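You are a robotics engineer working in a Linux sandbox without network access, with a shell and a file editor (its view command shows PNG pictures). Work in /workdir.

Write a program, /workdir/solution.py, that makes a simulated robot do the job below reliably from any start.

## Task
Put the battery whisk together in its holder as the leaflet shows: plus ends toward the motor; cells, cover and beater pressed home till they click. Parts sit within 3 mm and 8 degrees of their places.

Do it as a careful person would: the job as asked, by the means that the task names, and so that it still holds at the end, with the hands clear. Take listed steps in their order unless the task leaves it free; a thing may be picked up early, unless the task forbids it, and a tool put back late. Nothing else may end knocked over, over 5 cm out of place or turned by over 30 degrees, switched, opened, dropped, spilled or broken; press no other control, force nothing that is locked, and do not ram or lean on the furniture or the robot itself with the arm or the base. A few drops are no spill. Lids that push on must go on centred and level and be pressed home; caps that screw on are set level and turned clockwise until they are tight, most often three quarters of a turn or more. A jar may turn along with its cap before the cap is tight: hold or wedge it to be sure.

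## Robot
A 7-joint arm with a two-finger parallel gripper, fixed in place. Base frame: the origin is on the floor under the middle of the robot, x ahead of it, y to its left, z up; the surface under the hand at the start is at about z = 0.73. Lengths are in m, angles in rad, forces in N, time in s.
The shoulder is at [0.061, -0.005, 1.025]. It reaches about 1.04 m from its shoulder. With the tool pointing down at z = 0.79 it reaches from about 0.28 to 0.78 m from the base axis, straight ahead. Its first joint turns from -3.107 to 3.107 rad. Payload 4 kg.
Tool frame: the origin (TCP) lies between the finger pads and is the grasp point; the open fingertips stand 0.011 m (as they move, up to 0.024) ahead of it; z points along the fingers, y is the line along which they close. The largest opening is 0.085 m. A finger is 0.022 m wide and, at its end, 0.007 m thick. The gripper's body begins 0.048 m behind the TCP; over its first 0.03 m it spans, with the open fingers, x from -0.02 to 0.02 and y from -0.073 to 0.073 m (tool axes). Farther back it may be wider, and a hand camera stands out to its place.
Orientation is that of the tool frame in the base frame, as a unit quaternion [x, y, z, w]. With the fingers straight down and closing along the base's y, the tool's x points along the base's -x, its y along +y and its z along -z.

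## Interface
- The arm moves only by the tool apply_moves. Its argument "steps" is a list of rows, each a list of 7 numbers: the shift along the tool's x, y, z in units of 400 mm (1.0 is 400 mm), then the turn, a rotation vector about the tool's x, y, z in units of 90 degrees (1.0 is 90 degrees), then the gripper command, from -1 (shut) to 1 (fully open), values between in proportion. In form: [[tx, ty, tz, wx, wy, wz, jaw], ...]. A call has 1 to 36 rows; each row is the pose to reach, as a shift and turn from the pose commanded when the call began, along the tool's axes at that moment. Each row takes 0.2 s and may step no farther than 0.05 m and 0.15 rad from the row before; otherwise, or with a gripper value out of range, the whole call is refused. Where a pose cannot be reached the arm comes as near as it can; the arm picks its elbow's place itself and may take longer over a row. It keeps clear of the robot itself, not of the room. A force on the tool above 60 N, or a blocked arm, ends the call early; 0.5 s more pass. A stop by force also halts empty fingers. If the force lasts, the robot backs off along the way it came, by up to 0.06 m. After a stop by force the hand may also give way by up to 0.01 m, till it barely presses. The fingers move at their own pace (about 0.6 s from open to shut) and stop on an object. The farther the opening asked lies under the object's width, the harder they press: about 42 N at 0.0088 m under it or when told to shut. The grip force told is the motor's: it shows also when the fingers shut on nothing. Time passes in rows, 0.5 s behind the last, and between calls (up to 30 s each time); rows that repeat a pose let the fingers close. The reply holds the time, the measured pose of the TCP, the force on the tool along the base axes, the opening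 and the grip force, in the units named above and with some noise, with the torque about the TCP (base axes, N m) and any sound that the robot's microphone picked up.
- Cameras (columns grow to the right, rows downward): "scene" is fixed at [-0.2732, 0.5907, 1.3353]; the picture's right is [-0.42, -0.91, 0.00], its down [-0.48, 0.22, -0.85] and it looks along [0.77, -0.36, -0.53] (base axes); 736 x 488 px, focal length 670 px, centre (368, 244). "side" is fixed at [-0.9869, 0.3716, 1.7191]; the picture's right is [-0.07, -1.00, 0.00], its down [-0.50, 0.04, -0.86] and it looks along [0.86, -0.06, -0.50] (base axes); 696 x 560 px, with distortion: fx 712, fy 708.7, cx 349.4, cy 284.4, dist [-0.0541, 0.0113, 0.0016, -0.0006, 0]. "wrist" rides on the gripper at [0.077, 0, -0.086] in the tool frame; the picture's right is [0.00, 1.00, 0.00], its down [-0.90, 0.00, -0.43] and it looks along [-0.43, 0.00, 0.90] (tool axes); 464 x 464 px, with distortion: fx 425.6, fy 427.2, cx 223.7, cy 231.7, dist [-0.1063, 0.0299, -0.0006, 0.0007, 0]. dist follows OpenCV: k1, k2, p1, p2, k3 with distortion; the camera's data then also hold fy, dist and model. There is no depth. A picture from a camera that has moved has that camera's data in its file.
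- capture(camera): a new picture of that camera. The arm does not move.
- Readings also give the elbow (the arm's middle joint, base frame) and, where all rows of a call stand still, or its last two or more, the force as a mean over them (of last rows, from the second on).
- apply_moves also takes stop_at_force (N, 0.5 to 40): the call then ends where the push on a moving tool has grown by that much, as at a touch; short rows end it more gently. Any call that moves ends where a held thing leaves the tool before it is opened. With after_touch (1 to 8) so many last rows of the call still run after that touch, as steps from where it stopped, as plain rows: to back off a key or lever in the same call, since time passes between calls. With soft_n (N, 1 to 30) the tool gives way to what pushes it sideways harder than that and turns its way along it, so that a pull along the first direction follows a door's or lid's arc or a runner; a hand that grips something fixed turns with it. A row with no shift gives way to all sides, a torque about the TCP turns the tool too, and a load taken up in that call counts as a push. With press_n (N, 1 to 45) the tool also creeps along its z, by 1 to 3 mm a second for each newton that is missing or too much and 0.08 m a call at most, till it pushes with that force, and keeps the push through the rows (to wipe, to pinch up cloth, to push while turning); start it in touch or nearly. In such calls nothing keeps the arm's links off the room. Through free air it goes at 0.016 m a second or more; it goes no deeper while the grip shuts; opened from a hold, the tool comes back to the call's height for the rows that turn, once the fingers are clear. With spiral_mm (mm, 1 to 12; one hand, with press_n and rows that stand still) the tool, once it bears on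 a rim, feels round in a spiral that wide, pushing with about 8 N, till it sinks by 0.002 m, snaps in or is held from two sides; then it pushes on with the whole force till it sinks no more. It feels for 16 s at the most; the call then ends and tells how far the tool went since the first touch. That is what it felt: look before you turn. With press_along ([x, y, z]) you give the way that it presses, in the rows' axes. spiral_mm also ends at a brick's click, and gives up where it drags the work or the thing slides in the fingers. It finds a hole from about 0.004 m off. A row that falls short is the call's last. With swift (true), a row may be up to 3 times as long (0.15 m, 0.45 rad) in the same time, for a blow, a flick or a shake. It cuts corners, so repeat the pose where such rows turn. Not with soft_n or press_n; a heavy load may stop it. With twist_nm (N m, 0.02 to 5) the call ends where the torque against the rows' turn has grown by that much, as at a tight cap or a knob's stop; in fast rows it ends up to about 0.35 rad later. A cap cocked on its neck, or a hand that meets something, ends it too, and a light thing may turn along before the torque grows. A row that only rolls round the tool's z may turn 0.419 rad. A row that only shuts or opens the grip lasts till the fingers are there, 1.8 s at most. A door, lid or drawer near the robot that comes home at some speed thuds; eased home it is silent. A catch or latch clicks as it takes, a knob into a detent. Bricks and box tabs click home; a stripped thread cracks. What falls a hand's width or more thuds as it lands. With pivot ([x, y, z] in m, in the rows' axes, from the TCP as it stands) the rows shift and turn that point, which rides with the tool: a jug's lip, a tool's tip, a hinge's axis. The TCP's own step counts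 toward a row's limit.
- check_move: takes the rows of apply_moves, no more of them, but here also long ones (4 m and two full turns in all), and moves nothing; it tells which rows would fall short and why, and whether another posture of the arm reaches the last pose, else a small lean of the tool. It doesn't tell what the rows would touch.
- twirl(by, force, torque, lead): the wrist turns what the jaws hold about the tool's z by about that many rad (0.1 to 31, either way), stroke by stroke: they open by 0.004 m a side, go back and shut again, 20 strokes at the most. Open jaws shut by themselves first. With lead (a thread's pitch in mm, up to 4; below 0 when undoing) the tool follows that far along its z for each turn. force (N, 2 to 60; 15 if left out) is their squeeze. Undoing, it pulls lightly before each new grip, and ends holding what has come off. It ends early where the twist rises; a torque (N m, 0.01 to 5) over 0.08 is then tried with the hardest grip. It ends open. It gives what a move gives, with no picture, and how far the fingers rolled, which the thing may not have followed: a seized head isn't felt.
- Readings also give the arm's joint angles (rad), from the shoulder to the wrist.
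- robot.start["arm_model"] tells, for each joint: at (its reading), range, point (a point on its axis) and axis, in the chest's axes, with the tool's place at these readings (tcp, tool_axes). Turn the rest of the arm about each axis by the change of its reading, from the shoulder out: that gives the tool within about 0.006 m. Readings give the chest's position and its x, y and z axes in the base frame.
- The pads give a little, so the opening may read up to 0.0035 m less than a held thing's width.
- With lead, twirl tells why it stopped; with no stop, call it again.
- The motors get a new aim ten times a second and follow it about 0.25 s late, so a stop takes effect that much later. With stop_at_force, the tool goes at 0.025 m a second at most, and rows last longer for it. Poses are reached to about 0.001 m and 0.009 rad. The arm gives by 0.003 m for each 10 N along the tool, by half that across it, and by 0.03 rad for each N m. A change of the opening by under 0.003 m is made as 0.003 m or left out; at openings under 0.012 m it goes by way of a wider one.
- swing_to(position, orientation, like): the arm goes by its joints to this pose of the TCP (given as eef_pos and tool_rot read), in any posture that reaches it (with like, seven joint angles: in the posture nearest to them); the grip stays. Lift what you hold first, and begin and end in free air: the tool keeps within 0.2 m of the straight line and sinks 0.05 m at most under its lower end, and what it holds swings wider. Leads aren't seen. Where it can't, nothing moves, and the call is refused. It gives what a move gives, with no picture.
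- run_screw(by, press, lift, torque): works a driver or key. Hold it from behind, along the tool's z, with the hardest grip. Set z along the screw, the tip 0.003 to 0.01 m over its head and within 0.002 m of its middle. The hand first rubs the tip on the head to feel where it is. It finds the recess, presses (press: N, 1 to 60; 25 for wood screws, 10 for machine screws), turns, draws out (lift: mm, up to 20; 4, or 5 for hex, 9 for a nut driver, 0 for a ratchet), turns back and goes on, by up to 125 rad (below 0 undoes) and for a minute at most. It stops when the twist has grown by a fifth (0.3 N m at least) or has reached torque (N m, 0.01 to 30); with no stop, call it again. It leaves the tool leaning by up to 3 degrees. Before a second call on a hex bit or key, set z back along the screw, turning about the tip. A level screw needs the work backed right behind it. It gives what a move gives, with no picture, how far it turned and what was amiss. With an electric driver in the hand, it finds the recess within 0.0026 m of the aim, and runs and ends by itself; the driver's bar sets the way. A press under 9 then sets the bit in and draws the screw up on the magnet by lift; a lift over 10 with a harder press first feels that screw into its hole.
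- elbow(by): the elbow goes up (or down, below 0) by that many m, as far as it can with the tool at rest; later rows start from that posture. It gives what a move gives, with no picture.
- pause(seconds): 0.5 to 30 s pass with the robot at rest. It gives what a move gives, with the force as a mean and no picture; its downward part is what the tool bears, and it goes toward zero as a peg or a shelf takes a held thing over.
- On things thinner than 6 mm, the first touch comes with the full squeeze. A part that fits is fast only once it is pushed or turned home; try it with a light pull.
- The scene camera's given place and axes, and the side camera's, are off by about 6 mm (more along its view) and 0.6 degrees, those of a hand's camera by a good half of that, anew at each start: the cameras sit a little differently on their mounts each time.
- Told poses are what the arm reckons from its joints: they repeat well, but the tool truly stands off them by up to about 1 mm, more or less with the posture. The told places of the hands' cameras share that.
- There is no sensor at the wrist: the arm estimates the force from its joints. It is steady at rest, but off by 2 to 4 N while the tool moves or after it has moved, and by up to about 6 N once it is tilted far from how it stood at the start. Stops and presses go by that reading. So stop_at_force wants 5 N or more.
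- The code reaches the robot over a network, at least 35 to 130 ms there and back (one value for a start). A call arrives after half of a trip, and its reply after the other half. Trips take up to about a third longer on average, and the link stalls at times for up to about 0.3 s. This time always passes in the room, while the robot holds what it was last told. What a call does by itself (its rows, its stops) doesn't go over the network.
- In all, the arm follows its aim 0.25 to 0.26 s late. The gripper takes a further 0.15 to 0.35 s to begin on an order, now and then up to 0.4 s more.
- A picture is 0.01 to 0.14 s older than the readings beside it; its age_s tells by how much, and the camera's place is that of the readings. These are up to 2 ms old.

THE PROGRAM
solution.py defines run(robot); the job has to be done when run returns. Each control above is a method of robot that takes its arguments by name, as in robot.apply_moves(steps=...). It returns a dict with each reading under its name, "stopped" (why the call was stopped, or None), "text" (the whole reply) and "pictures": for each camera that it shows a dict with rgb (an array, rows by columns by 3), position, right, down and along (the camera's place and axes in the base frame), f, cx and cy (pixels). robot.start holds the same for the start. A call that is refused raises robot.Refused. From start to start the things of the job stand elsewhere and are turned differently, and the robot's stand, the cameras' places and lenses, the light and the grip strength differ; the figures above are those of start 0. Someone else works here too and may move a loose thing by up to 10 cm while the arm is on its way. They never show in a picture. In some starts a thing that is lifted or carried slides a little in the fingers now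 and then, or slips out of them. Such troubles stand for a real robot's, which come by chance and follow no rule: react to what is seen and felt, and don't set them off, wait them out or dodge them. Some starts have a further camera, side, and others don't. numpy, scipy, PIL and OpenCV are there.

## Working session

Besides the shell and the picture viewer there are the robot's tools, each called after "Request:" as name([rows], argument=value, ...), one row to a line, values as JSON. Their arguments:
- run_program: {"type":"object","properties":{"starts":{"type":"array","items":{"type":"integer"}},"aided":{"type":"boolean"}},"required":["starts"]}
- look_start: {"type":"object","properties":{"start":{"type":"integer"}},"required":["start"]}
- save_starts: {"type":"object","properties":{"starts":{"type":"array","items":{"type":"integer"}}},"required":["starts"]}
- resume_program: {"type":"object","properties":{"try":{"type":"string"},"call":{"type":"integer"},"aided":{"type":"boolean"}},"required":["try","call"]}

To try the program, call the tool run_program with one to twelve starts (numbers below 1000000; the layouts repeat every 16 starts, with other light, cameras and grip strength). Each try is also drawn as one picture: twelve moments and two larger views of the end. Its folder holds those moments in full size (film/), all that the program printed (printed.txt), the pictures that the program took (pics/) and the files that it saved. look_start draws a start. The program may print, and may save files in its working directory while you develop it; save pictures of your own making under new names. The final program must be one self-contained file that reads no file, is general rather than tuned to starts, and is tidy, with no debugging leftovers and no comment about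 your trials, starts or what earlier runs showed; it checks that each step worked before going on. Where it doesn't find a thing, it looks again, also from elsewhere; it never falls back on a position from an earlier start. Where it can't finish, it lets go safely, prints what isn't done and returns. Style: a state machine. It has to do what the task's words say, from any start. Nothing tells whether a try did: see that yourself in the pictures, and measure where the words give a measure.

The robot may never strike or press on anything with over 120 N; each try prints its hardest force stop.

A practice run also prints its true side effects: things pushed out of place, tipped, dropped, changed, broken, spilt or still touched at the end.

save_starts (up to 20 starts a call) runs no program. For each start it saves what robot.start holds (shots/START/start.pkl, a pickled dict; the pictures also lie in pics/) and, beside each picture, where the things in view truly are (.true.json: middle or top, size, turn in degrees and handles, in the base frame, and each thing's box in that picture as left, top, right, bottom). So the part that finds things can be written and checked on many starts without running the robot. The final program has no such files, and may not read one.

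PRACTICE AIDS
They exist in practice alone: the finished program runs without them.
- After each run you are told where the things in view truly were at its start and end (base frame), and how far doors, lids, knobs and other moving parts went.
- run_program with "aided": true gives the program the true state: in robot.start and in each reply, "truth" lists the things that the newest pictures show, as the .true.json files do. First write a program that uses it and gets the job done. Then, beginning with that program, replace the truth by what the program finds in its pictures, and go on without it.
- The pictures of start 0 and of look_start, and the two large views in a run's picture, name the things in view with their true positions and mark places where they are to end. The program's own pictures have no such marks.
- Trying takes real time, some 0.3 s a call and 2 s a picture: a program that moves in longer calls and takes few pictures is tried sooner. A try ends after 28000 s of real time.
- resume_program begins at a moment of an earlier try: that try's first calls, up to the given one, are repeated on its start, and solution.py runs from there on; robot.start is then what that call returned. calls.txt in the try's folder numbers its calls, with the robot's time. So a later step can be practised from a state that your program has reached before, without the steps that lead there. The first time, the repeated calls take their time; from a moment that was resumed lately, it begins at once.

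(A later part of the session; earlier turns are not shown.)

View /workdir/view/o.png

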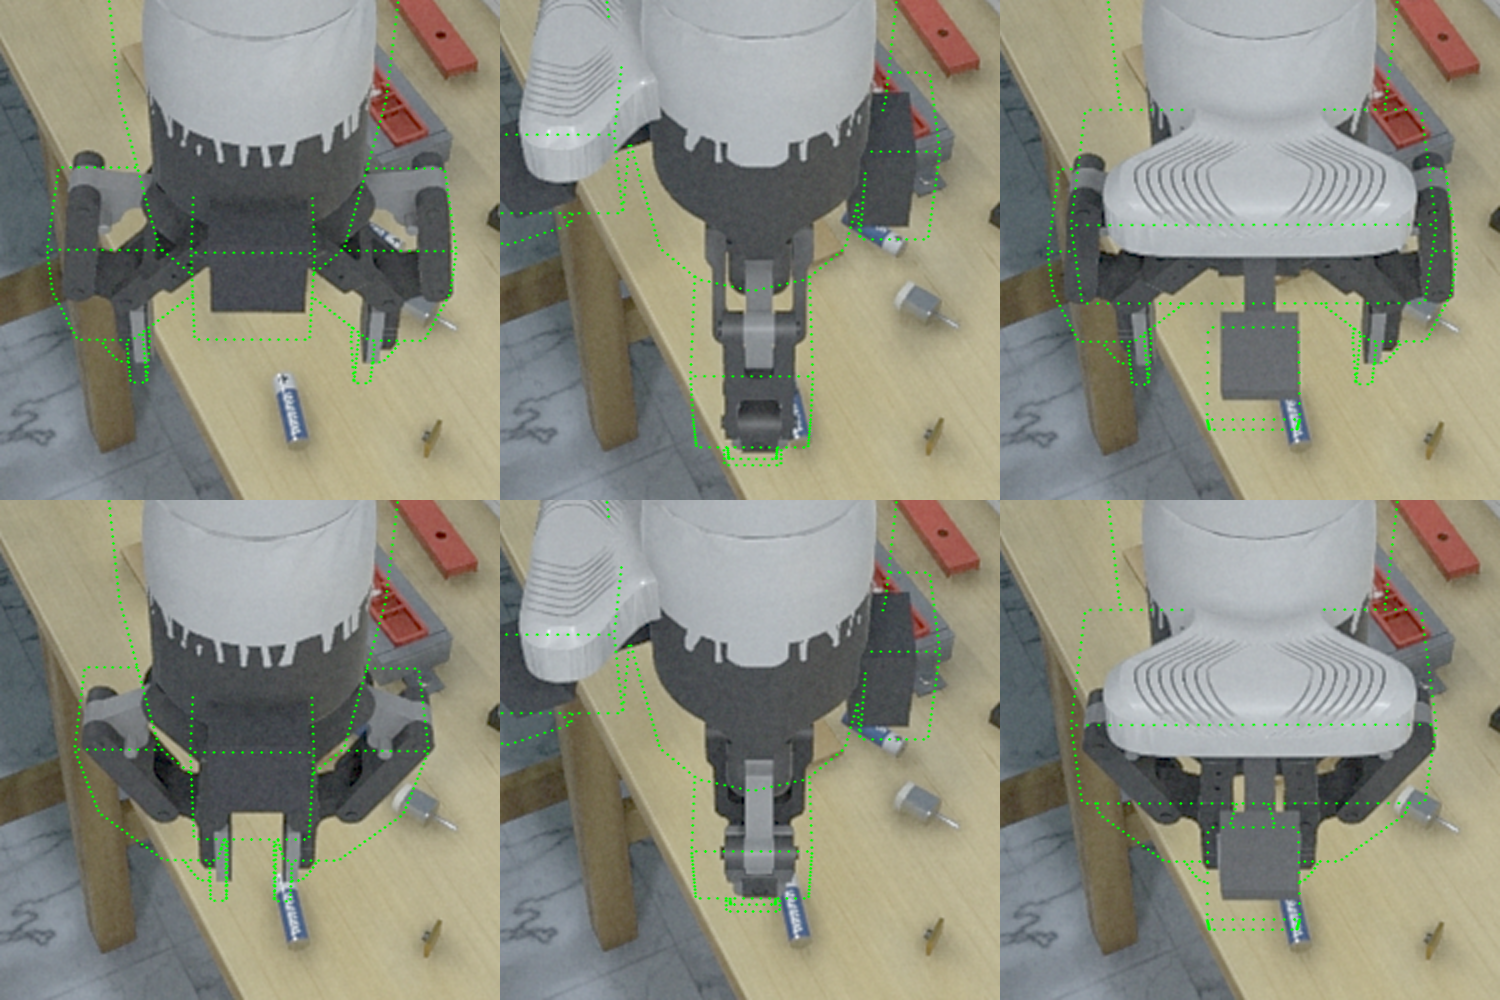

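```bash
cd /workdir && ls -la . src dev runs && cat src/a_geom.py && cat dev/base.py
```

```text
.:
total 52
drwxr-xr-x  9 agent agent 4096 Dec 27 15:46 .
drwxr-xr-x 22 root  root  4096 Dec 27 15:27 ..
drwxr-xr-x  2 agent agent 4096 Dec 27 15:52 dev
drwxr-xr-x  2 agent agent 4096 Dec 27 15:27 pics
-rwxr-xr-x  1 agent agent   66 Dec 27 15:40 py
drwxr-xr-x  7 agent agent 4096 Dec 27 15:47 runs
drwxr-xr-x 18 agent agent 4096 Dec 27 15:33 shots
-rw-r--r--  1 agent agent 4827 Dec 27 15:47 solution.py
drwxr-xr-x  2 agent agent 4096 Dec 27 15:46 src
drwxr-xr-x  3 agent agent 4096 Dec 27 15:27 start0
-rw-r--r--  1 agent agent  647 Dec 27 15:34 tab.py
drwxr-xr-x  2 agent agent 4096 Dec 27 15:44 view

dev:
total 88
drwxr-xr-x 2 agent agent 4096 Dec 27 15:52 .
drwxr-xr-x 9 agent agent 4096 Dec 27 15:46 ..
-rw-r--r-- 1 agent agent 3140 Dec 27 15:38 base.py
-rw-r--r-- 1 agent agent  184 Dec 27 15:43 corr7.npy
-rw-r--r-- 1 agent agent  176 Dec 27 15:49 corr7_0.npy
-rw-r--r-- 1 agent agent  176 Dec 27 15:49 corr7_1.npy
-rw-r--r-- 1 agent agent 1368 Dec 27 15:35 e1.py
-rw-r--r-- 1 agent agent 1371 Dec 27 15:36 e2.py
-rw-r--r-- 1 agent agent 1786 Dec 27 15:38 e3.py
-rw-r--r-- 1 agent agent 1687 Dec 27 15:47 e4.py
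-rw-r--r-- 1 agent agent 1002 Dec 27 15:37 kin.py
-rw-r--r-- 1 agent agent 1414 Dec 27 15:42 t1.py
-rw-r--r-- 1 agent agent  831 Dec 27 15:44 t2.py
-rw-r--r-- 1 agent agent 1920 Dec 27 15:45 t3.py
-rw-r--r-- 1 agent agent 4964 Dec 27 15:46 t4.py
-rw-r--r-- 1 agent agent  784 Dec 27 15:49 t5.py
-rw-r--r-- 1 agent agent 2600 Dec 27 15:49 t6.py
-rw-r--r-- 1 agent agent 2330 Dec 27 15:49 t7.py
-rw-r--r-- 1 agent agent 1290 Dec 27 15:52 t8.py
-rw-r--r-- 1 agent agent 1859 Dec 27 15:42 v0.py
-rw-r--r-- 1 agent agent  582 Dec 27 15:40 vw.py

runs:
total 28
drwxr-xr-x 7 agent agent 4096 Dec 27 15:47 .
drwxr-xr-x 9 agent agent 4096 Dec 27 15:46 ..
drwxr-xr-x 4 agent agent 4096 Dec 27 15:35 002_start0
drwxr-xr-x 4 agent agent 4096 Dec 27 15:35 003_start0
drwxr-xr-x 4 agent agent 4096 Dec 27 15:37 004_start0
drwxr-xr-x 4 agent agent 4096 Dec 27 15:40 005_start7
drwxr-xr-x 4 agent agent 4096 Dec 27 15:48 006_start7

src:
total 16
drwxr-xr-x 2 agent agent 4096 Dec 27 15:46 .
drwxr-xr-x 9 agent agent 4096 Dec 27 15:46 ..
-rw-r--r-- 1 agent agent 7080 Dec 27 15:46 a_geom.py
import math
from collections import namedtuple

import cv2
import numpy as np
from scipy.spatial import ConvexHull
from scipy.spatial.transform import Rotation

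MM = 0.001
DEG = math.pi / 180
EX, EY, EZ = np.eye(3)


# ---------------------------------------------------------------- rigid poses

def turn(vector):
    return cv2.Rodrigues(np.asarray(vector, float))[0]


def turn_vector(rotation):
    return Rotation.from_matrix(rotation).as_rotvec()


def pose(place=(0, 0, 0), rotation=np.eye(3)):
    out = np.eye(4)
    out[:3, :3], out[:3, 3] = rotation, place
    return out


def spin(vector):
    return pose(rotation=turn(vector))


def inverse(t):
    return pose(-t[:3, :3].T @ t[:3, 3], t[:3, :3].T)


def carry(t, points):
    return np.asarray(points, float) @ t[:3, :3].T + t[:3, 3]


def shifted(t, by):
    return pose(t[:3, 3] + by, t[:3, :3])


def nudged(t, step):
    """The pose shifted by step[:3] and turned about its own origin by step[3:], in outer axes."""
    return pose(t[:3, 3] + step[:3], turn(step[3:6]) @ t[:3, :3])


def apart(a, b):
    """The step that nudges pose b onto pose a."""
    return np.concatenate([a[:3, 3] - b[:3, 3], turn_vector(a[:3, :3] @ b[:3, :3].T)])


def unit(v):
    return v / np.maximum(np.linalg.norm(v, axis=-1, keepdims=True), 1e-12)


def wrap(angle):
    return (angle + math.pi) % (2 * math.pi) - math.pi


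def heading(v):
    return math.atan2(v[1], v[0])


def bearing(angle):
    return np.array([math.cos(angle), math.sin(angle), 0.0])


def between(a, b):
    """The shortest turn vector that takes direction a to direction b."""
    axis = np.cross(a, b)
    return unit(axis) * math.atan2(np.linalg.norm(axis), np.dot(a, b))


def pointing_down(yaw, lean=(0, 0, 0)):
    x = bearing(yaw)
    return turn(lean) @ np.column_stack([x, np.cross(-EZ, x), -EZ])


def yaw_and_lean(rotation):
    lean = between(-EZ, rotation[:, 2])
    return heading(turn(-lean) @ rotation[:, 0]), lean


# --------------------------------------------------------------------- shapes

class Solid:
    """A convex solid, given by its corners in mm."""

    def __init__(self, corners, paint, outlined=True):
        self.corners = np.asarray(corners, float) * MM
        self.paint, self.outlined = paint, outlined
        hull = ConvexHull(self.corners)
        self.triangles, self.normals = self.corners[hull.simplices], hull.equations[:, :3]
        keep = np.unique(np.round(hull.equations, 6) + 0.0, axis=0, return_index=True)[1]
        self.planes = hull.equations[keep]
        self.edges = []
        for i, neighbours in enumerate(hull.neighbors):
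            for k, j in enumerate(neighbours):
                if i < j and self.normals[i] @ self.normals[j] < 0.9999:
                    a, b = np.delete(self.triangles[i], k, axis=0)
                    self.edges.append((a, b, self.normals[i], self.normals[j]))

    def depth(self, points):
        """How far the points lie outside (below zero: inside)."""
        return (points @ self.planes[:, :3].T + self.planes[:, 3]).max(-1)


def box(xs, ys, zs, paint, outlined=True):
    return Solid([(x, y, z) for x in xs for y in ys for z in zs], paint, outlined)


def lathe(axis, profile, paint, centre=(0, 0, 0), outlined=True, sides=24):
    """A round solid about the given axis; profile lists (place along it, radius)."""
    angles = np.arange(sides) * 2 * math.pi / sides
    corners = [np.roll([s, r * math.cos(a), r * math.sin(a)], axis) + centre for s, r in profile for a in angles]
    return Solid(corners, paint, outlined)


class Shape:
    """Convex solids, with sample points along their edges and on their faces."""

    def __init__(self, solids, spacing=1.5 * MM):
        self.solids = solids
        self.corners = np.vstack([s.corners for s in solids])
        self.planes = np.vstack([s.planes for s in solids])
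        self.firsts = np.cumsum([0] + [len(s.planes) for s in solids[:-1]])
        rows = []
        for solid in solids:
            for a, b, n1, n2 in solid.edges if solid.outlined else ():
                count = max(1, round(np.linalg.norm(b - a) / spacing))
                points = a + np.outer((np.arange(count) + 0.5) / count, b - a)
                for other in solids:
                    if other is not solid and other.paint == solid.paint:
                        for m, n in ((n1, n2), (n2, n1)):
                            points = points[other.depth(points + 4e-5 * m - 2e-5 * n) > 0]
                rows += [np.concatenate([p, unit(b - a), n1, n2, [np.linalg.norm(b - a) / count]]) for p in points]
        rows = np.array(rows).reshape(-1, 13)
        self.points, self.tangents, self.n1, self.n2 = (rows[:, k:k + 3] for k in (0, 3, 6, 9))
        self.lengths = rows[:, 12]
        self.creased = (self.n1 * self.n2).sum(1) < math.cos(32 * DEG)
        self.skin, self.skin_normals, self.skin_paints = self._sample_faces(spacing)

    def _sample_faces(self, spacing):
        triangles = np.vstack([s.triangles for s in self.solids])
        normals = np.vstack([s.normals for s in self.solids])
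        paints = np.concatenate([[s.paint] * len(s.normals) for s in self.solids])
        a, b, c = triangles.transpose(1, 0, 2)
        areas = np.cumsum(np.linalg.norm(np.cross(b - a, c - a), axis=1) / 2)
        k = np.arange(int(areas[-1] / spacing ** 2))
        face = np.searchsorted(areas, (k + 0.5) * spacing ** 2)
        s, t = np.sqrt(k * 0.7548777 % 1)[:, None], (k * 0.5698403 % 1)[:, None]
        points = a[face] * (1 - s) + s * (b[face] * (1 - t) + c[face] * t)
        bare = self.depth(points + 1e-4 * normals[face]) > 0
        return points[bare], normals[face][bare], paints[face][bare]

    def depth(self, points):
        heights = points @ self.planes[:, :3].T + self.planes[:, 3]
        return np.maximum.reduceat(heights, self.firsts, axis=-1).min(-1)

    def hides(self, points, eye, swell=-5e-5):
        """Whether the shape stands between each point and the eye."""
        height = points @ self.planes[:, :3].T + self.planes[:, 3] - swell
        slope = (eye - points) @ self.planes[:, :3].T
        t = -height / np.where(np.abs(slope) < 1e-12, 1e-12, slope)
        enter = np.maximum.reduceat(np.where(slope < 0, t, 0), self.firsts, axis=1)
        leave = np.minimum.reduceat(np.where(slope >= 0, t, 1), self.firsts, axis=1)
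        return (np.maximum(enter, 0) < np.minimum(leave, 1)).any(1)

    def outline(self, eye):
        """Indices of the edge points that show from the eye."""
        ray = eye - self.points
        front1, front2 = (ray * self.n1).sum(1) > 0, (ray * self.n2).sum(1) > 0
        index = np.nonzero(np.where(self.creased, front1 | front2, front1 != front2))[0]
        return index[~self.hides(self.points[index], eye)]

    def facing(self, eye):
        """Indices of the face points that show from the eye, and how squarely."""
        square = (unit(eye - self.skin) * self.skin_normals).sum(1)
        index = np.nonzero(square > 0.15)[0]
        index = index[~self.hides(self.skin[index], eye)]
        return index, square[index]
import numpy as np, math, pickle
from scipy.spatial.transform import Rotation as Rot
import cv2
np.set_printoptions(precision=4, suppress=True, linewidth=160)
CAM_P = np.array([0.077, 0, -0.086])
CAM_A = np.array([-0.4294, 0, 0.9031])
UP = np.array([0, 0, 1.0])

def rotv(v): return cv2.Rodrigues(np.asarray(v, float))[0]
def logm(R): return Rot.from_matrix(R).as_rotvec()
def wrap(a): return (a + math.pi) % (2 * math.pi) - math.pi
def hd(a): return np.array([math.cos(a), math.sin(a), 0.0])
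def down(yaw, lean=(0, 0, 0)):
    x = hd(yaw); z = -UP
    return rotv(lean) @ np.column_stack([x, np.cross(z, x), z])
def split(R):
    z = R[:, 2]; ax = np.cross(-UP, z); s = np.linalg.norm(ax)
    lean = ax / s * math.atan2(s, -z[2]) if s > 1e-9 else np.zeros(3)
    x = rotv(-lean) @ R[:, 0]
    return math.atan2(x[1], x[0]), lean

class Arm:
    def __init__(s, robot):
        s.r = robot; s.last = robot.start
        s.sync(robot.start); s.jaw = 1.0
    def sync(s, o):
        s.p = np.array(o['eef_pos']); s.R = Rot.from_quat(o['tool_rot']).as_matrix()
    def row(s, p, R, jaw):
        return [float(v) for v in list(s.R.T @ (p - s.p) / 0.4) + list(logm(s.R.T @ R) / (math.pi / 2)) + [jaw]]
    def send(s, poses, **kw):
        for i in range(0, len(poses), 36):
            part = poses[i:i + 36]
            o = s.last = s.r.apply_moves(steps=[s.row(a, b, s.jaw) for a, b in part], **kw)
            if 'out of reach' in o['text']: print('OOR', [l for l in o['text'].split('\n') if 'out of reach' in l])
            if o['stopped']: print('STOP', o['stopped'])
            if o['stopped'] or 'press_n' in kw or 'out of reach' in o['text']:
                s.sync(o); return o
            s.p, s.R = part[-1]
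        return o
    def wrist(s, p, R):
        w = p - R[:, 2] * 0.31
        return math.atan2(w[1], w[0] - 0.06)
    def go(s, p=None, R=None, gap=None, step=0.04, hold=1, **kw):
        p = s.p if p is None else np.array(p, float); R = s.R if R is None else R
        if gap is not None: s.jaw = gap / 0.085 * 2 - 1
        y0, l0 = split(s.R); y1, l1 = split(R)
        a0, a1 = s.wrist(s.p, s.R), s.wrist(p, R)
        j7 = s.last['joint angles'][6]
        w0 = j7 + wrap(y0 - a0 - j7); w1 = wrap(y1 - a1)
        dy = wrap(y1 - y0)
        if abs(w0 + dy - wrap(a1 - a0)) > math.pi + 0.15: dy = w1 - w0 + wrap(a1 - a0)
        n = max(1, math.ceil(np.linalg.norm(p - s.p) / step), math.ceil((abs(dy) + np.linalg.norm(l1 - l0)) / 0.14))
        poses = [(s.p + (p - s.p) * k / n, down(y0 + dy * k / n, l0 + (l1 - l0) * k / n)) for k in range(1, n + 1)]
        return s.send(poses + [poses[-1]] * hold, **kw)
    def view(s, target, yaw, dist, lean=(0, 0, 0), px=0.0):
        R = down(yaw, lean)
        al = R @ rotv([0, -px, 0]) @ CAM_A
        return np.array(target) - al * dist - R @ CAM_P, R
    def snap(s, name, cam='wrist'):
        o = s.r.capture(camera=cam)
        pic = o['pictures'][cam]
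        pickle.dump({'pic': pic, 'truth': o.get('truth'), 'p': s.last['eef_pos'], 'q': s.last['tool_rot'], 'gap': s.last['finger_gap'], 'j': s.last['joint angles']}, open(f'{name}.pkl', 'wb'))
        return o
```

```bash
cd /workdir && cat dev/v0.py dev/vw.py dev/t4.py dev/t5.py dev/t6.py dev/kin.py
```

```text
import numpy as np, math, cv2, pickle
from scipy.spatial.transform import Rotation as Rot
np.set_printoptions(precision=4, suppress=True, linewidth=160)
def rotv(v): return cv2.Rodrigues(np.asarray(v, float))[0]
def hd(a): return np.array([math.cos(a), math.sin(a), 0.0])
def rz(a): return rotv([0,0,a])
class View:
    def __init__(s, pic, corr=np.zeros(6)):
        s.rgb = pic['rgb']; s.img = pic['rgb'].astype(np.float32)
        U,_,V = np.linalg.svd(np.column_stack([pic['right'], pic['down'], pic['along']]))
        s.R0 = U@V; s.C0 = np.array(pic['position'], float)
        s.f = np.array([pic['f'], pic.get('fy', pic['f'])]); s.c = np.array([pic['cx'], pic['cy']])
        s.k = np.array(pic.get('dist', [0]*5), float)
        s.set(corr)
    def set(s, corr):
        s.C = s.C0 + s.R0 @ corr[:3]; s.R = s.R0 @ rotv(corr[3:6])
    def proj(s, P):
        q = (P - s.C) @ s.R
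        x, y = q[..., 0] / q[..., 2], q[..., 1] / q[..., 2]
        r2 = np.minimum(x * x + y * y, 1.5); k1, k2, p1, p2, k3 = s.k
        g = 1 + r2 * (k1 + r2 * (k2 + r2 * k3))
        return np.stack([x * g + 2 * p1 * x * y + p2 * (r2 + 2 * x * x), y * g + p1 * (r2 + 2 * y * y) + 2 * p2 * x * y], -1) * s.f + s.c
    def rays(s, px):
        K = np.array([[s.f[0],0,s.c[0]],[0,s.f[1],s.c[1]],[0,0,1]])
        n = cv2.undistortPoints(np.asarray(px,float).reshape(-1,1,2), K, s.k).reshape(-1,2)
        return np.column_stack([n, np.ones(len(n))]) @ s.R.T
    def onz(s, px, z):
        d = s.rays(px); return s.C + d * ((z - s.C[2]) / d[:, 2])[:, None]
    def sample(s, px, interp=cv2.INTER_LINEAR):
        px = px.astype(np.float32)
        return cv2.remap(s.img, px[..., 0], px[..., 1], interp)
    def ortho(s, c, R, us, vs):
        U, V = np.meshgrid(us, vs)
        return s.sample(s.proj(c + U[..., None] * R[:, 0] + V[..., None] * R[:, 1]), cv2.INTER_CUBIC)
import cv2, numpy as np, pickle
def load(f): return pickle.load(open(f,'rb'))
def grid(ims, n, out):
    h=max(i.shape[0] for i in ims); w=max(i.shape[1] for i in ims)
    ims=[cv2.copyMakeBorder(i,0,h-i.shape[0],0,w-i.shape[1],cv2.BORDER_CONSTANT) for i in ims]
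    while len(ims)%n: ims.append(np.zeros_like(ims[0]))
    cv2.imwrite('/workdir/view/'+out+'.png',np.vstack([np.hstack(ims[k:k+n]) for k in range(0,len(ims),n)])[:,:,::-1])
def gam(im,g=0.75): return (255*(im/255.)**g).astype(np.uint8)
def up(im,k): return cv2.resize(im,None,fx=k,fy=k,interpolation=cv2.INTER_CUBIC)
exec(open('/workdir/src/a_geom.py').read())
from v0 import View; from vw import *
np.set_printoptions(precision=2, suppress=True, linewidth=160)
from scipy.optimize import least_squares
from scipy.ndimage import gaussian_filter1d
OPP=np.array([[1/3,1/3,1/3],[1,-1,0],[.5,.5,-1]],np.float32)
def measure(v,sh,T,reach,occ=()):
    eye=carry(inverse(T),v.C); i=sh.outline(eye); P=carry(T,sh.points[i])
    px=v.proj(P); t=unit(v.proj(P+sh.tangents[i]@T[:3,:3].T*1e-3)-px); n=np.column_stack([-t[:,1],t[:,0]])
    ok=(px>8).all(1)&(px<456).all(1); i,px,t,n=i[ok],px[ok],t[ok],n[ok]
    s=np.arange(-reach-3,reach+3.01,0.25)
    if len(i)==0: return i,px,n,np.zeros(0)
    prof=sum(v.sample(px[:,None]+s[None,:,None]*n[:,None]+k*t[:,None],cv2.INTER_CUBIC) for k in (-1.5,0,1.5))/3@OPP.T
    g=np.linalg.norm(gaussian_filter1d(prof,2.5,axis=1,order=1),axis=-1)*4
    pk=(g[:,1:-1]>g[:,:-2])&(g[:,1:-1]>=g[:,2:])&(np.abs(s[1:-1])<=reach)
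    sc=np.where(pk,np.sqrt(g[:,1:-1])*np.exp(-(s[1:-1]/reach)**2),0); j=sc.argmax(1)+1; r=np.arange(len(j))
    a,b,c=g[r,j-1],g[r,j],g[r,j+1]; off=s[j]+0.25*0.5*(a-c)/np.minimum(a-2*b+c,-1e-6)
    w=(sc.max(1)>0)*np.clip((b-1.5)/6,0,1)
    return i,px+off[:,None]*n,n,w
def fitdims(V,make,dims,T,free=(0,1,2,5),reaches=(6,4,3,2,1.5,1.5),show=None,crop=None):
    names=list(dims); d0=np.array([dims[k] for k in names],float); dd=d0.copy()
    for it,reach in enumerate(reaches):
        sh=make(**dict(zip(names,dd)))
        # derivative of edge points by dims, by nearest corner interpolation
        J=[]
        for k in range(len(dd)):
            e=dd.copy(); e[k]+=0.01; s2=make(**dict(zip(names,e)))
            from scipy.spatial import cKDTree
            A=np.hstack([s2.points,np.abs(s2.tangents)*1e-3]); B=np.hstack([sh.points,np.abs(sh.tangents)*1e-3])
            dist,jj=cKDTree(A).query(B); D=(s2.points[jj]-sh.points); D[np.linalg.norm(D,axis=1)>5e-5]=0
            J.append(D/0.01)
        J=np.array(J).reshape(len(dd),len(sh.points),3)
        M=[measure(v,sh,T,reach) for v in V]
        def res(x):
            st=np.zeros(6); st[list(free)]=x[:len(free)]*1e-3; e=x[len(free):]
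            P=carry(nudged(T,st),sh.points+np.tensordot(e,J,1))
            return np.concatenate([((v.proj(P[i])-q)*n).sum(1)*np.sqrt(w) for v,(i,q,n,w) in zip(V,M)]+[(dd+e-d0)*(0.5 if it>1 else 30)])
        r=least_squares(res,np.zeros(len(free)+len(dd)),loss='cauchy',f_scale=reach/5)
        st=np.zeros(6); st[list(free)]=r.x[:len(free)]*1e-3; T=nudged(T,st); dd=dd+r.x[len(free):]
    print(show,T[:3,3]*1000,np.degrees(turn_vector(T[:3,:3])),{k:round(float(x),2) for k,x in zip(names,dd)},'med',np.median(np.abs(r.fun)))
    sh=make(**dict(zip(names,dd)))
    return T,sh
def overlay(v,items,size=110,k=3,centre=None):
    c=v.proj(centre if centre is not None else items[0][1][:3,3]); x0,y0=np.clip((c-size/2).astype(int),0,464-size)
    im=up(gam(v.rgb[y0:y0+size,x0:x0+size]),k).copy()
    for sh,T in items:
        i=sh.outline(carry(inverse(T),v.C))
        for p in v.proj(carry(T,sh.points[i])):
            q=((p-[x0,y0]+0.5)*k-0.5); cv2.circle(im,(int(q[0]*16),int(q[1]*16)),12,(0,255,0),-1,cv2.LINE_AA,4)
    return im
if __name__=='__main__':
    D='/workdir/runs/005_start7/'; x=np.load('/workdir/dev/corr7.npy'); ZT=0.73-0.005
    L=lambda n:[View(load(D+f'{n}_{k}.pkl')['pic'],x[:6]) for k in range(5)]
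    ims=[]
    def contact(w,t,h,sz,sl,r0,r1): return Shape([box((-t/2,t/2),(-w/2,w/2),(0,h),'brass'),lathe(0,[(t/2,r0),(t/2+sl,r1)],'steel',(0,0,sz))],0.001)
    V=L('contact')
    for yaw in (170,):
        T,sh=fitdims(V,contact,dict(w=19,t=3,h=16,sz=7,sl=5,r0=4,r1=2.5),pose([0.564+0.0025,0.168-0.0004,ZT],turn(EZ*yaw*DEG)),show='contact')
    ims+=[overlay(v,[(sh,T)]) for v in V]
    def block(w,t,h,r,hb,r2,hc): return Shape([box((-t/2,t/2),(-w/2,w/2),(0,h),'black'),lathe(2,[(h,r),(hc,r),(hb,r2)],'white')],0.001)
    V=L('block'); T,sh=fitdims(V,block,dict(w=20,t=12,h=14,r=4,hb=24,r2=3,hc=22),pose([0.573,0.352,ZT],turn(EZ*68*DEG)),show='block')
    ims+=[overlay(v,[(sh,T)]) for v in V]
    def motor(w,h,wf,a,b,c,r,hs):
        o=[(sy*wf/2,h/2+sz*h/2) for sy in (-1,1) for sz in (-1,1)]+[(sy*w/2,h/2+sz*hs/2) for sy in (-1,1) for sz in (-1,1)]
        return Shape([Solid([(x,y,z) for x in (a,b) for y,z in o],'steel'),Solid([(x,y,z) for x in (-12.5,a) for y,z in o],'white'),lathe(0,[(b,r),(c,r)],'steel',(0,0,h/2))],0.001)
    V=L('motor'); T,sh=fitdims(V,motor,dict(w=20,h=15,wf=13,a=-7.5,b=12.5,c=31,r=1,hs=5),pose(np.array([0.542,0.258,ZT])-0.0095*bearing(-8*DEG),turn(EZ*-8*DEG)),show='motor')
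    ims+=[overlay(v,[(sh,T)],165,2) for v in V]
    def cell(r,a,b,c,rn): return Shape([lathe(0,[(-25,r),(a,r)],'blue'),lathe(0,[(a,r),(b,r)],'white'),lathe(0,[(b,rn),(c,rn)],'steel')],0.001)
    V=L('cell'); T,sh=fitdims(V,cell,dict(r=7.1,a=11,b=23.5,c=25,rn=2.5),pose([0.489,0.311,ZT+0.0071],turn(EZ*-21*DEG)),show='cell')
    ims+=[overlay(v,[(sh,T)],165,2) for v in V]
    grid(ims,5,'o')
from t4 import *
D='/workdir/runs/006_start7/'; x=np.load('/workdir/dev/corr7.npy')
MOUNT=pose([0.077,0,-0.086],np.array([[0,1,0],[-0.9028,0,-0.4301],[-0.4301,0,0.9028]]).T)
def tip(g): return 11+math.sqrt(57.49**2-(g/2-5.7)**2)-44.1
def fingers(g,t=6.5,w=11,L=37.5,e=0):
    return Shape([box((-w,w),(s*(g/2+e),s*(g/2+t)),(tip(g)-L,tip(g)),'black') for s in (-1,1)],0.001)
if __name__=='__main__':
    ims=[]
    c=x[:6].copy(); c[:3]+=MOUNT[:3,:3].T@np.array([0,0,-0.0049])
    print(c*1000)
    for g in (85,40,14,0):
        d=load(D+f'fing_{g}.pkl'); v=View(d['pic']); v.R0=MOUNT[:3,:3]; v.C0=MOUNT[:3,3]; v.set(c)
        for s in (-1,1):
            ims.append(overlay(v,[(fingers(d['gap']*1000),np.eye(4))],190,2,np.array([0,s*(d['gap']/2+0.003),0.003])))
    grid(ims,4,'o')
from t4 import *
from t5 import tip, MOUNT
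def holder_solids():
    S=[]
    for s in (-1,1):
        S+=[box((-81.2,81.2),(s*10.9,s*13.9),(-3,6.5),'red'),box((-73.55,-71.5),(s*5,s*10.9),(0,6.5),'red')]
        S+=[box((u-2.8,u+2.8),(s*7.45,s*10.9),(0,6.5),'red') for u in (-57.8,-25.3,-6.9,25.6)]
        S+=[box((-81.7,81.7),(s*14.3,s*29.8),(-25,1.7),'grey')]
    S+=[box(us,(-10.9,10.9),(0,h),'red') for us,h in (((-81.2,-77.2),6.5),((35.2,37.3),6.5),((50.15,52.25),6.5),((78.2,81.2),5.5))]
    S+=[box((-81.2,81.2),(-10.9,10.9),(-3,0),'red'),box((-96,-81.7),(-29.8,29.8),(-25,4.5),'grey'),box((81.7,89.4),(-29.8,29.8),(-25,0.5),'grey')]
    for u in (-42.6,8.3):
        S+=[box((u-10,u+10),(s*3.35,s*4.3),(0,0.1),'white') for s in (-1,1)]+[box((u+s*10.15,u+s*11.15),(-3,3),(0,0.1),'white') for s in (-1,1)]
        S+=[box((u-17.95,u-13.25),(-0.85,0.85),(0,0.1),'white'),box((u+13,u+20.4),(0.2,3),(0,0.1),'white'),box((u+15.3,u+18.1),(-2.1,5.3),(0,0.1),'white')]
    return S
def mk(d,mode):
    v=View(d['pic'])
    if mode: v.C0=np.array(d['p'])+v.R0@MOUNT[:3,:3].T@MOUNT[:3,3]
    return v
if __name__=='__main__':
    H=Shape(holder_solids(),0.002); print(len(H.points))
    x=np.load('/workdir/dev/corr7.npy'); 
    ds=[load(f'/workdir/runs/005_start7/holder_{k}.pkl') for k in range(15)]+[load(f'/workdir/runs/006_start7/shell_{k}.pkl') for k in range(4)]
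    for mode in (0,1):
        c=x[:6].copy(); c[:3]+=MOUNT[:3,:3].T@np.array([0,0,-0.0049])
        V=[mk(d,mode) for d in ds]; T=pose([0.439,0.445,0.755],turn(EZ*-45*DEG))
        for reach in (5,3,2,1.5,1.5):
            for v in V: v.set(c)
            M=[measure(v,H,T,reach) for v in V]
            def res(x):
                P=carry(nudged(T,x[:6]*1e-3),H.points)
                for v in V: v.set(c+x[6:]*1e-3)
                return np.concatenate([((v.proj(P[i])-q)*n).sum(1)*np.sqrt(w) for v,(i,q,n,w) in zip(V,M)])
            r=least_squares(res,np.zeros(12),loss='cauchy',f_scale=reach/5); T=nudged(T,r.x[:6]*1e-3); c=c+r.x[6:]*1e-3
        print(mode,T[:3,3]*1000,np.degrees(turn_vector(T[:3,:3])),c*1000,'tool frame',MOUNT[:3,:3]@c[:3]*1000,np.median(np.abs(r.fun)),r.cost)
        E=[]
        for v in V:
            v.set(c); i,q,n,w=measure(v,H,T,1.5)
            f=lambda x:((v.proj(carry(nudged(T,np.array([x[0],x[1],0,0,0,x[2]])*1e-3),H.points[i]))-q)*n).sum(1)*np.sqrt(w)
            E.append(least_squares(f,np.zeros(3),loss='cauchy',f_scale=0.3).x)
        print(np.array(E).T)
        np.save(f'/workdir/dev/corr7_{mode}.npy',c)
    grid([overlay(V[k],[(H,T)],380,2,T[:3,3]) for k in (5,15,16,17)],2,'o')
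import numpy as np, math, pickle
from scipy.spatial.transform import Rotation as Rot
def rodr(a, t):
    K = np.array([[0, -a[2], a[1]], [a[2], 0, -a[0]], [-a[1], a[0], 0]])
    return np.eye(3) + math.sin(t) * K + (1 - math.cos(t)) * K @ K
class Kin:
    def __init__(s, start):
        m = start['arm_model']; C = np.array(start['chest axes'], float).T; c = np.array(start['chest position'])
        s.at = np.array(m['at']); s.lim = np.array(m['range'])
        s.pt = np.array(m['point']) @ C.T + c
        s.ax = np.array(m['axis']) @ C.T; s.ax /= np.linalg.norm(s.ax, axis=1)[:, None]
        s.p0 = C @ np.array(m['tcp']) + c; s.R0 = C @ np.array(m['tool_axes']).T
    def fk(s, q):
        R = np.eye(3); t = np.zeros(3); P = []; A = []
        for i in range(7):
            P.append(R @ s.pt[i] + t); A.append(R @ s.ax[i])
            Q = rodr(s.ax[i], q[i] - s.at[i])
            t = t + R @ (s.pt[i] - Q @ s.pt[i]); R = R @ Q
        return R @ s.p0 + t, R @ s.R0, np.array(P), np.array(A)
```

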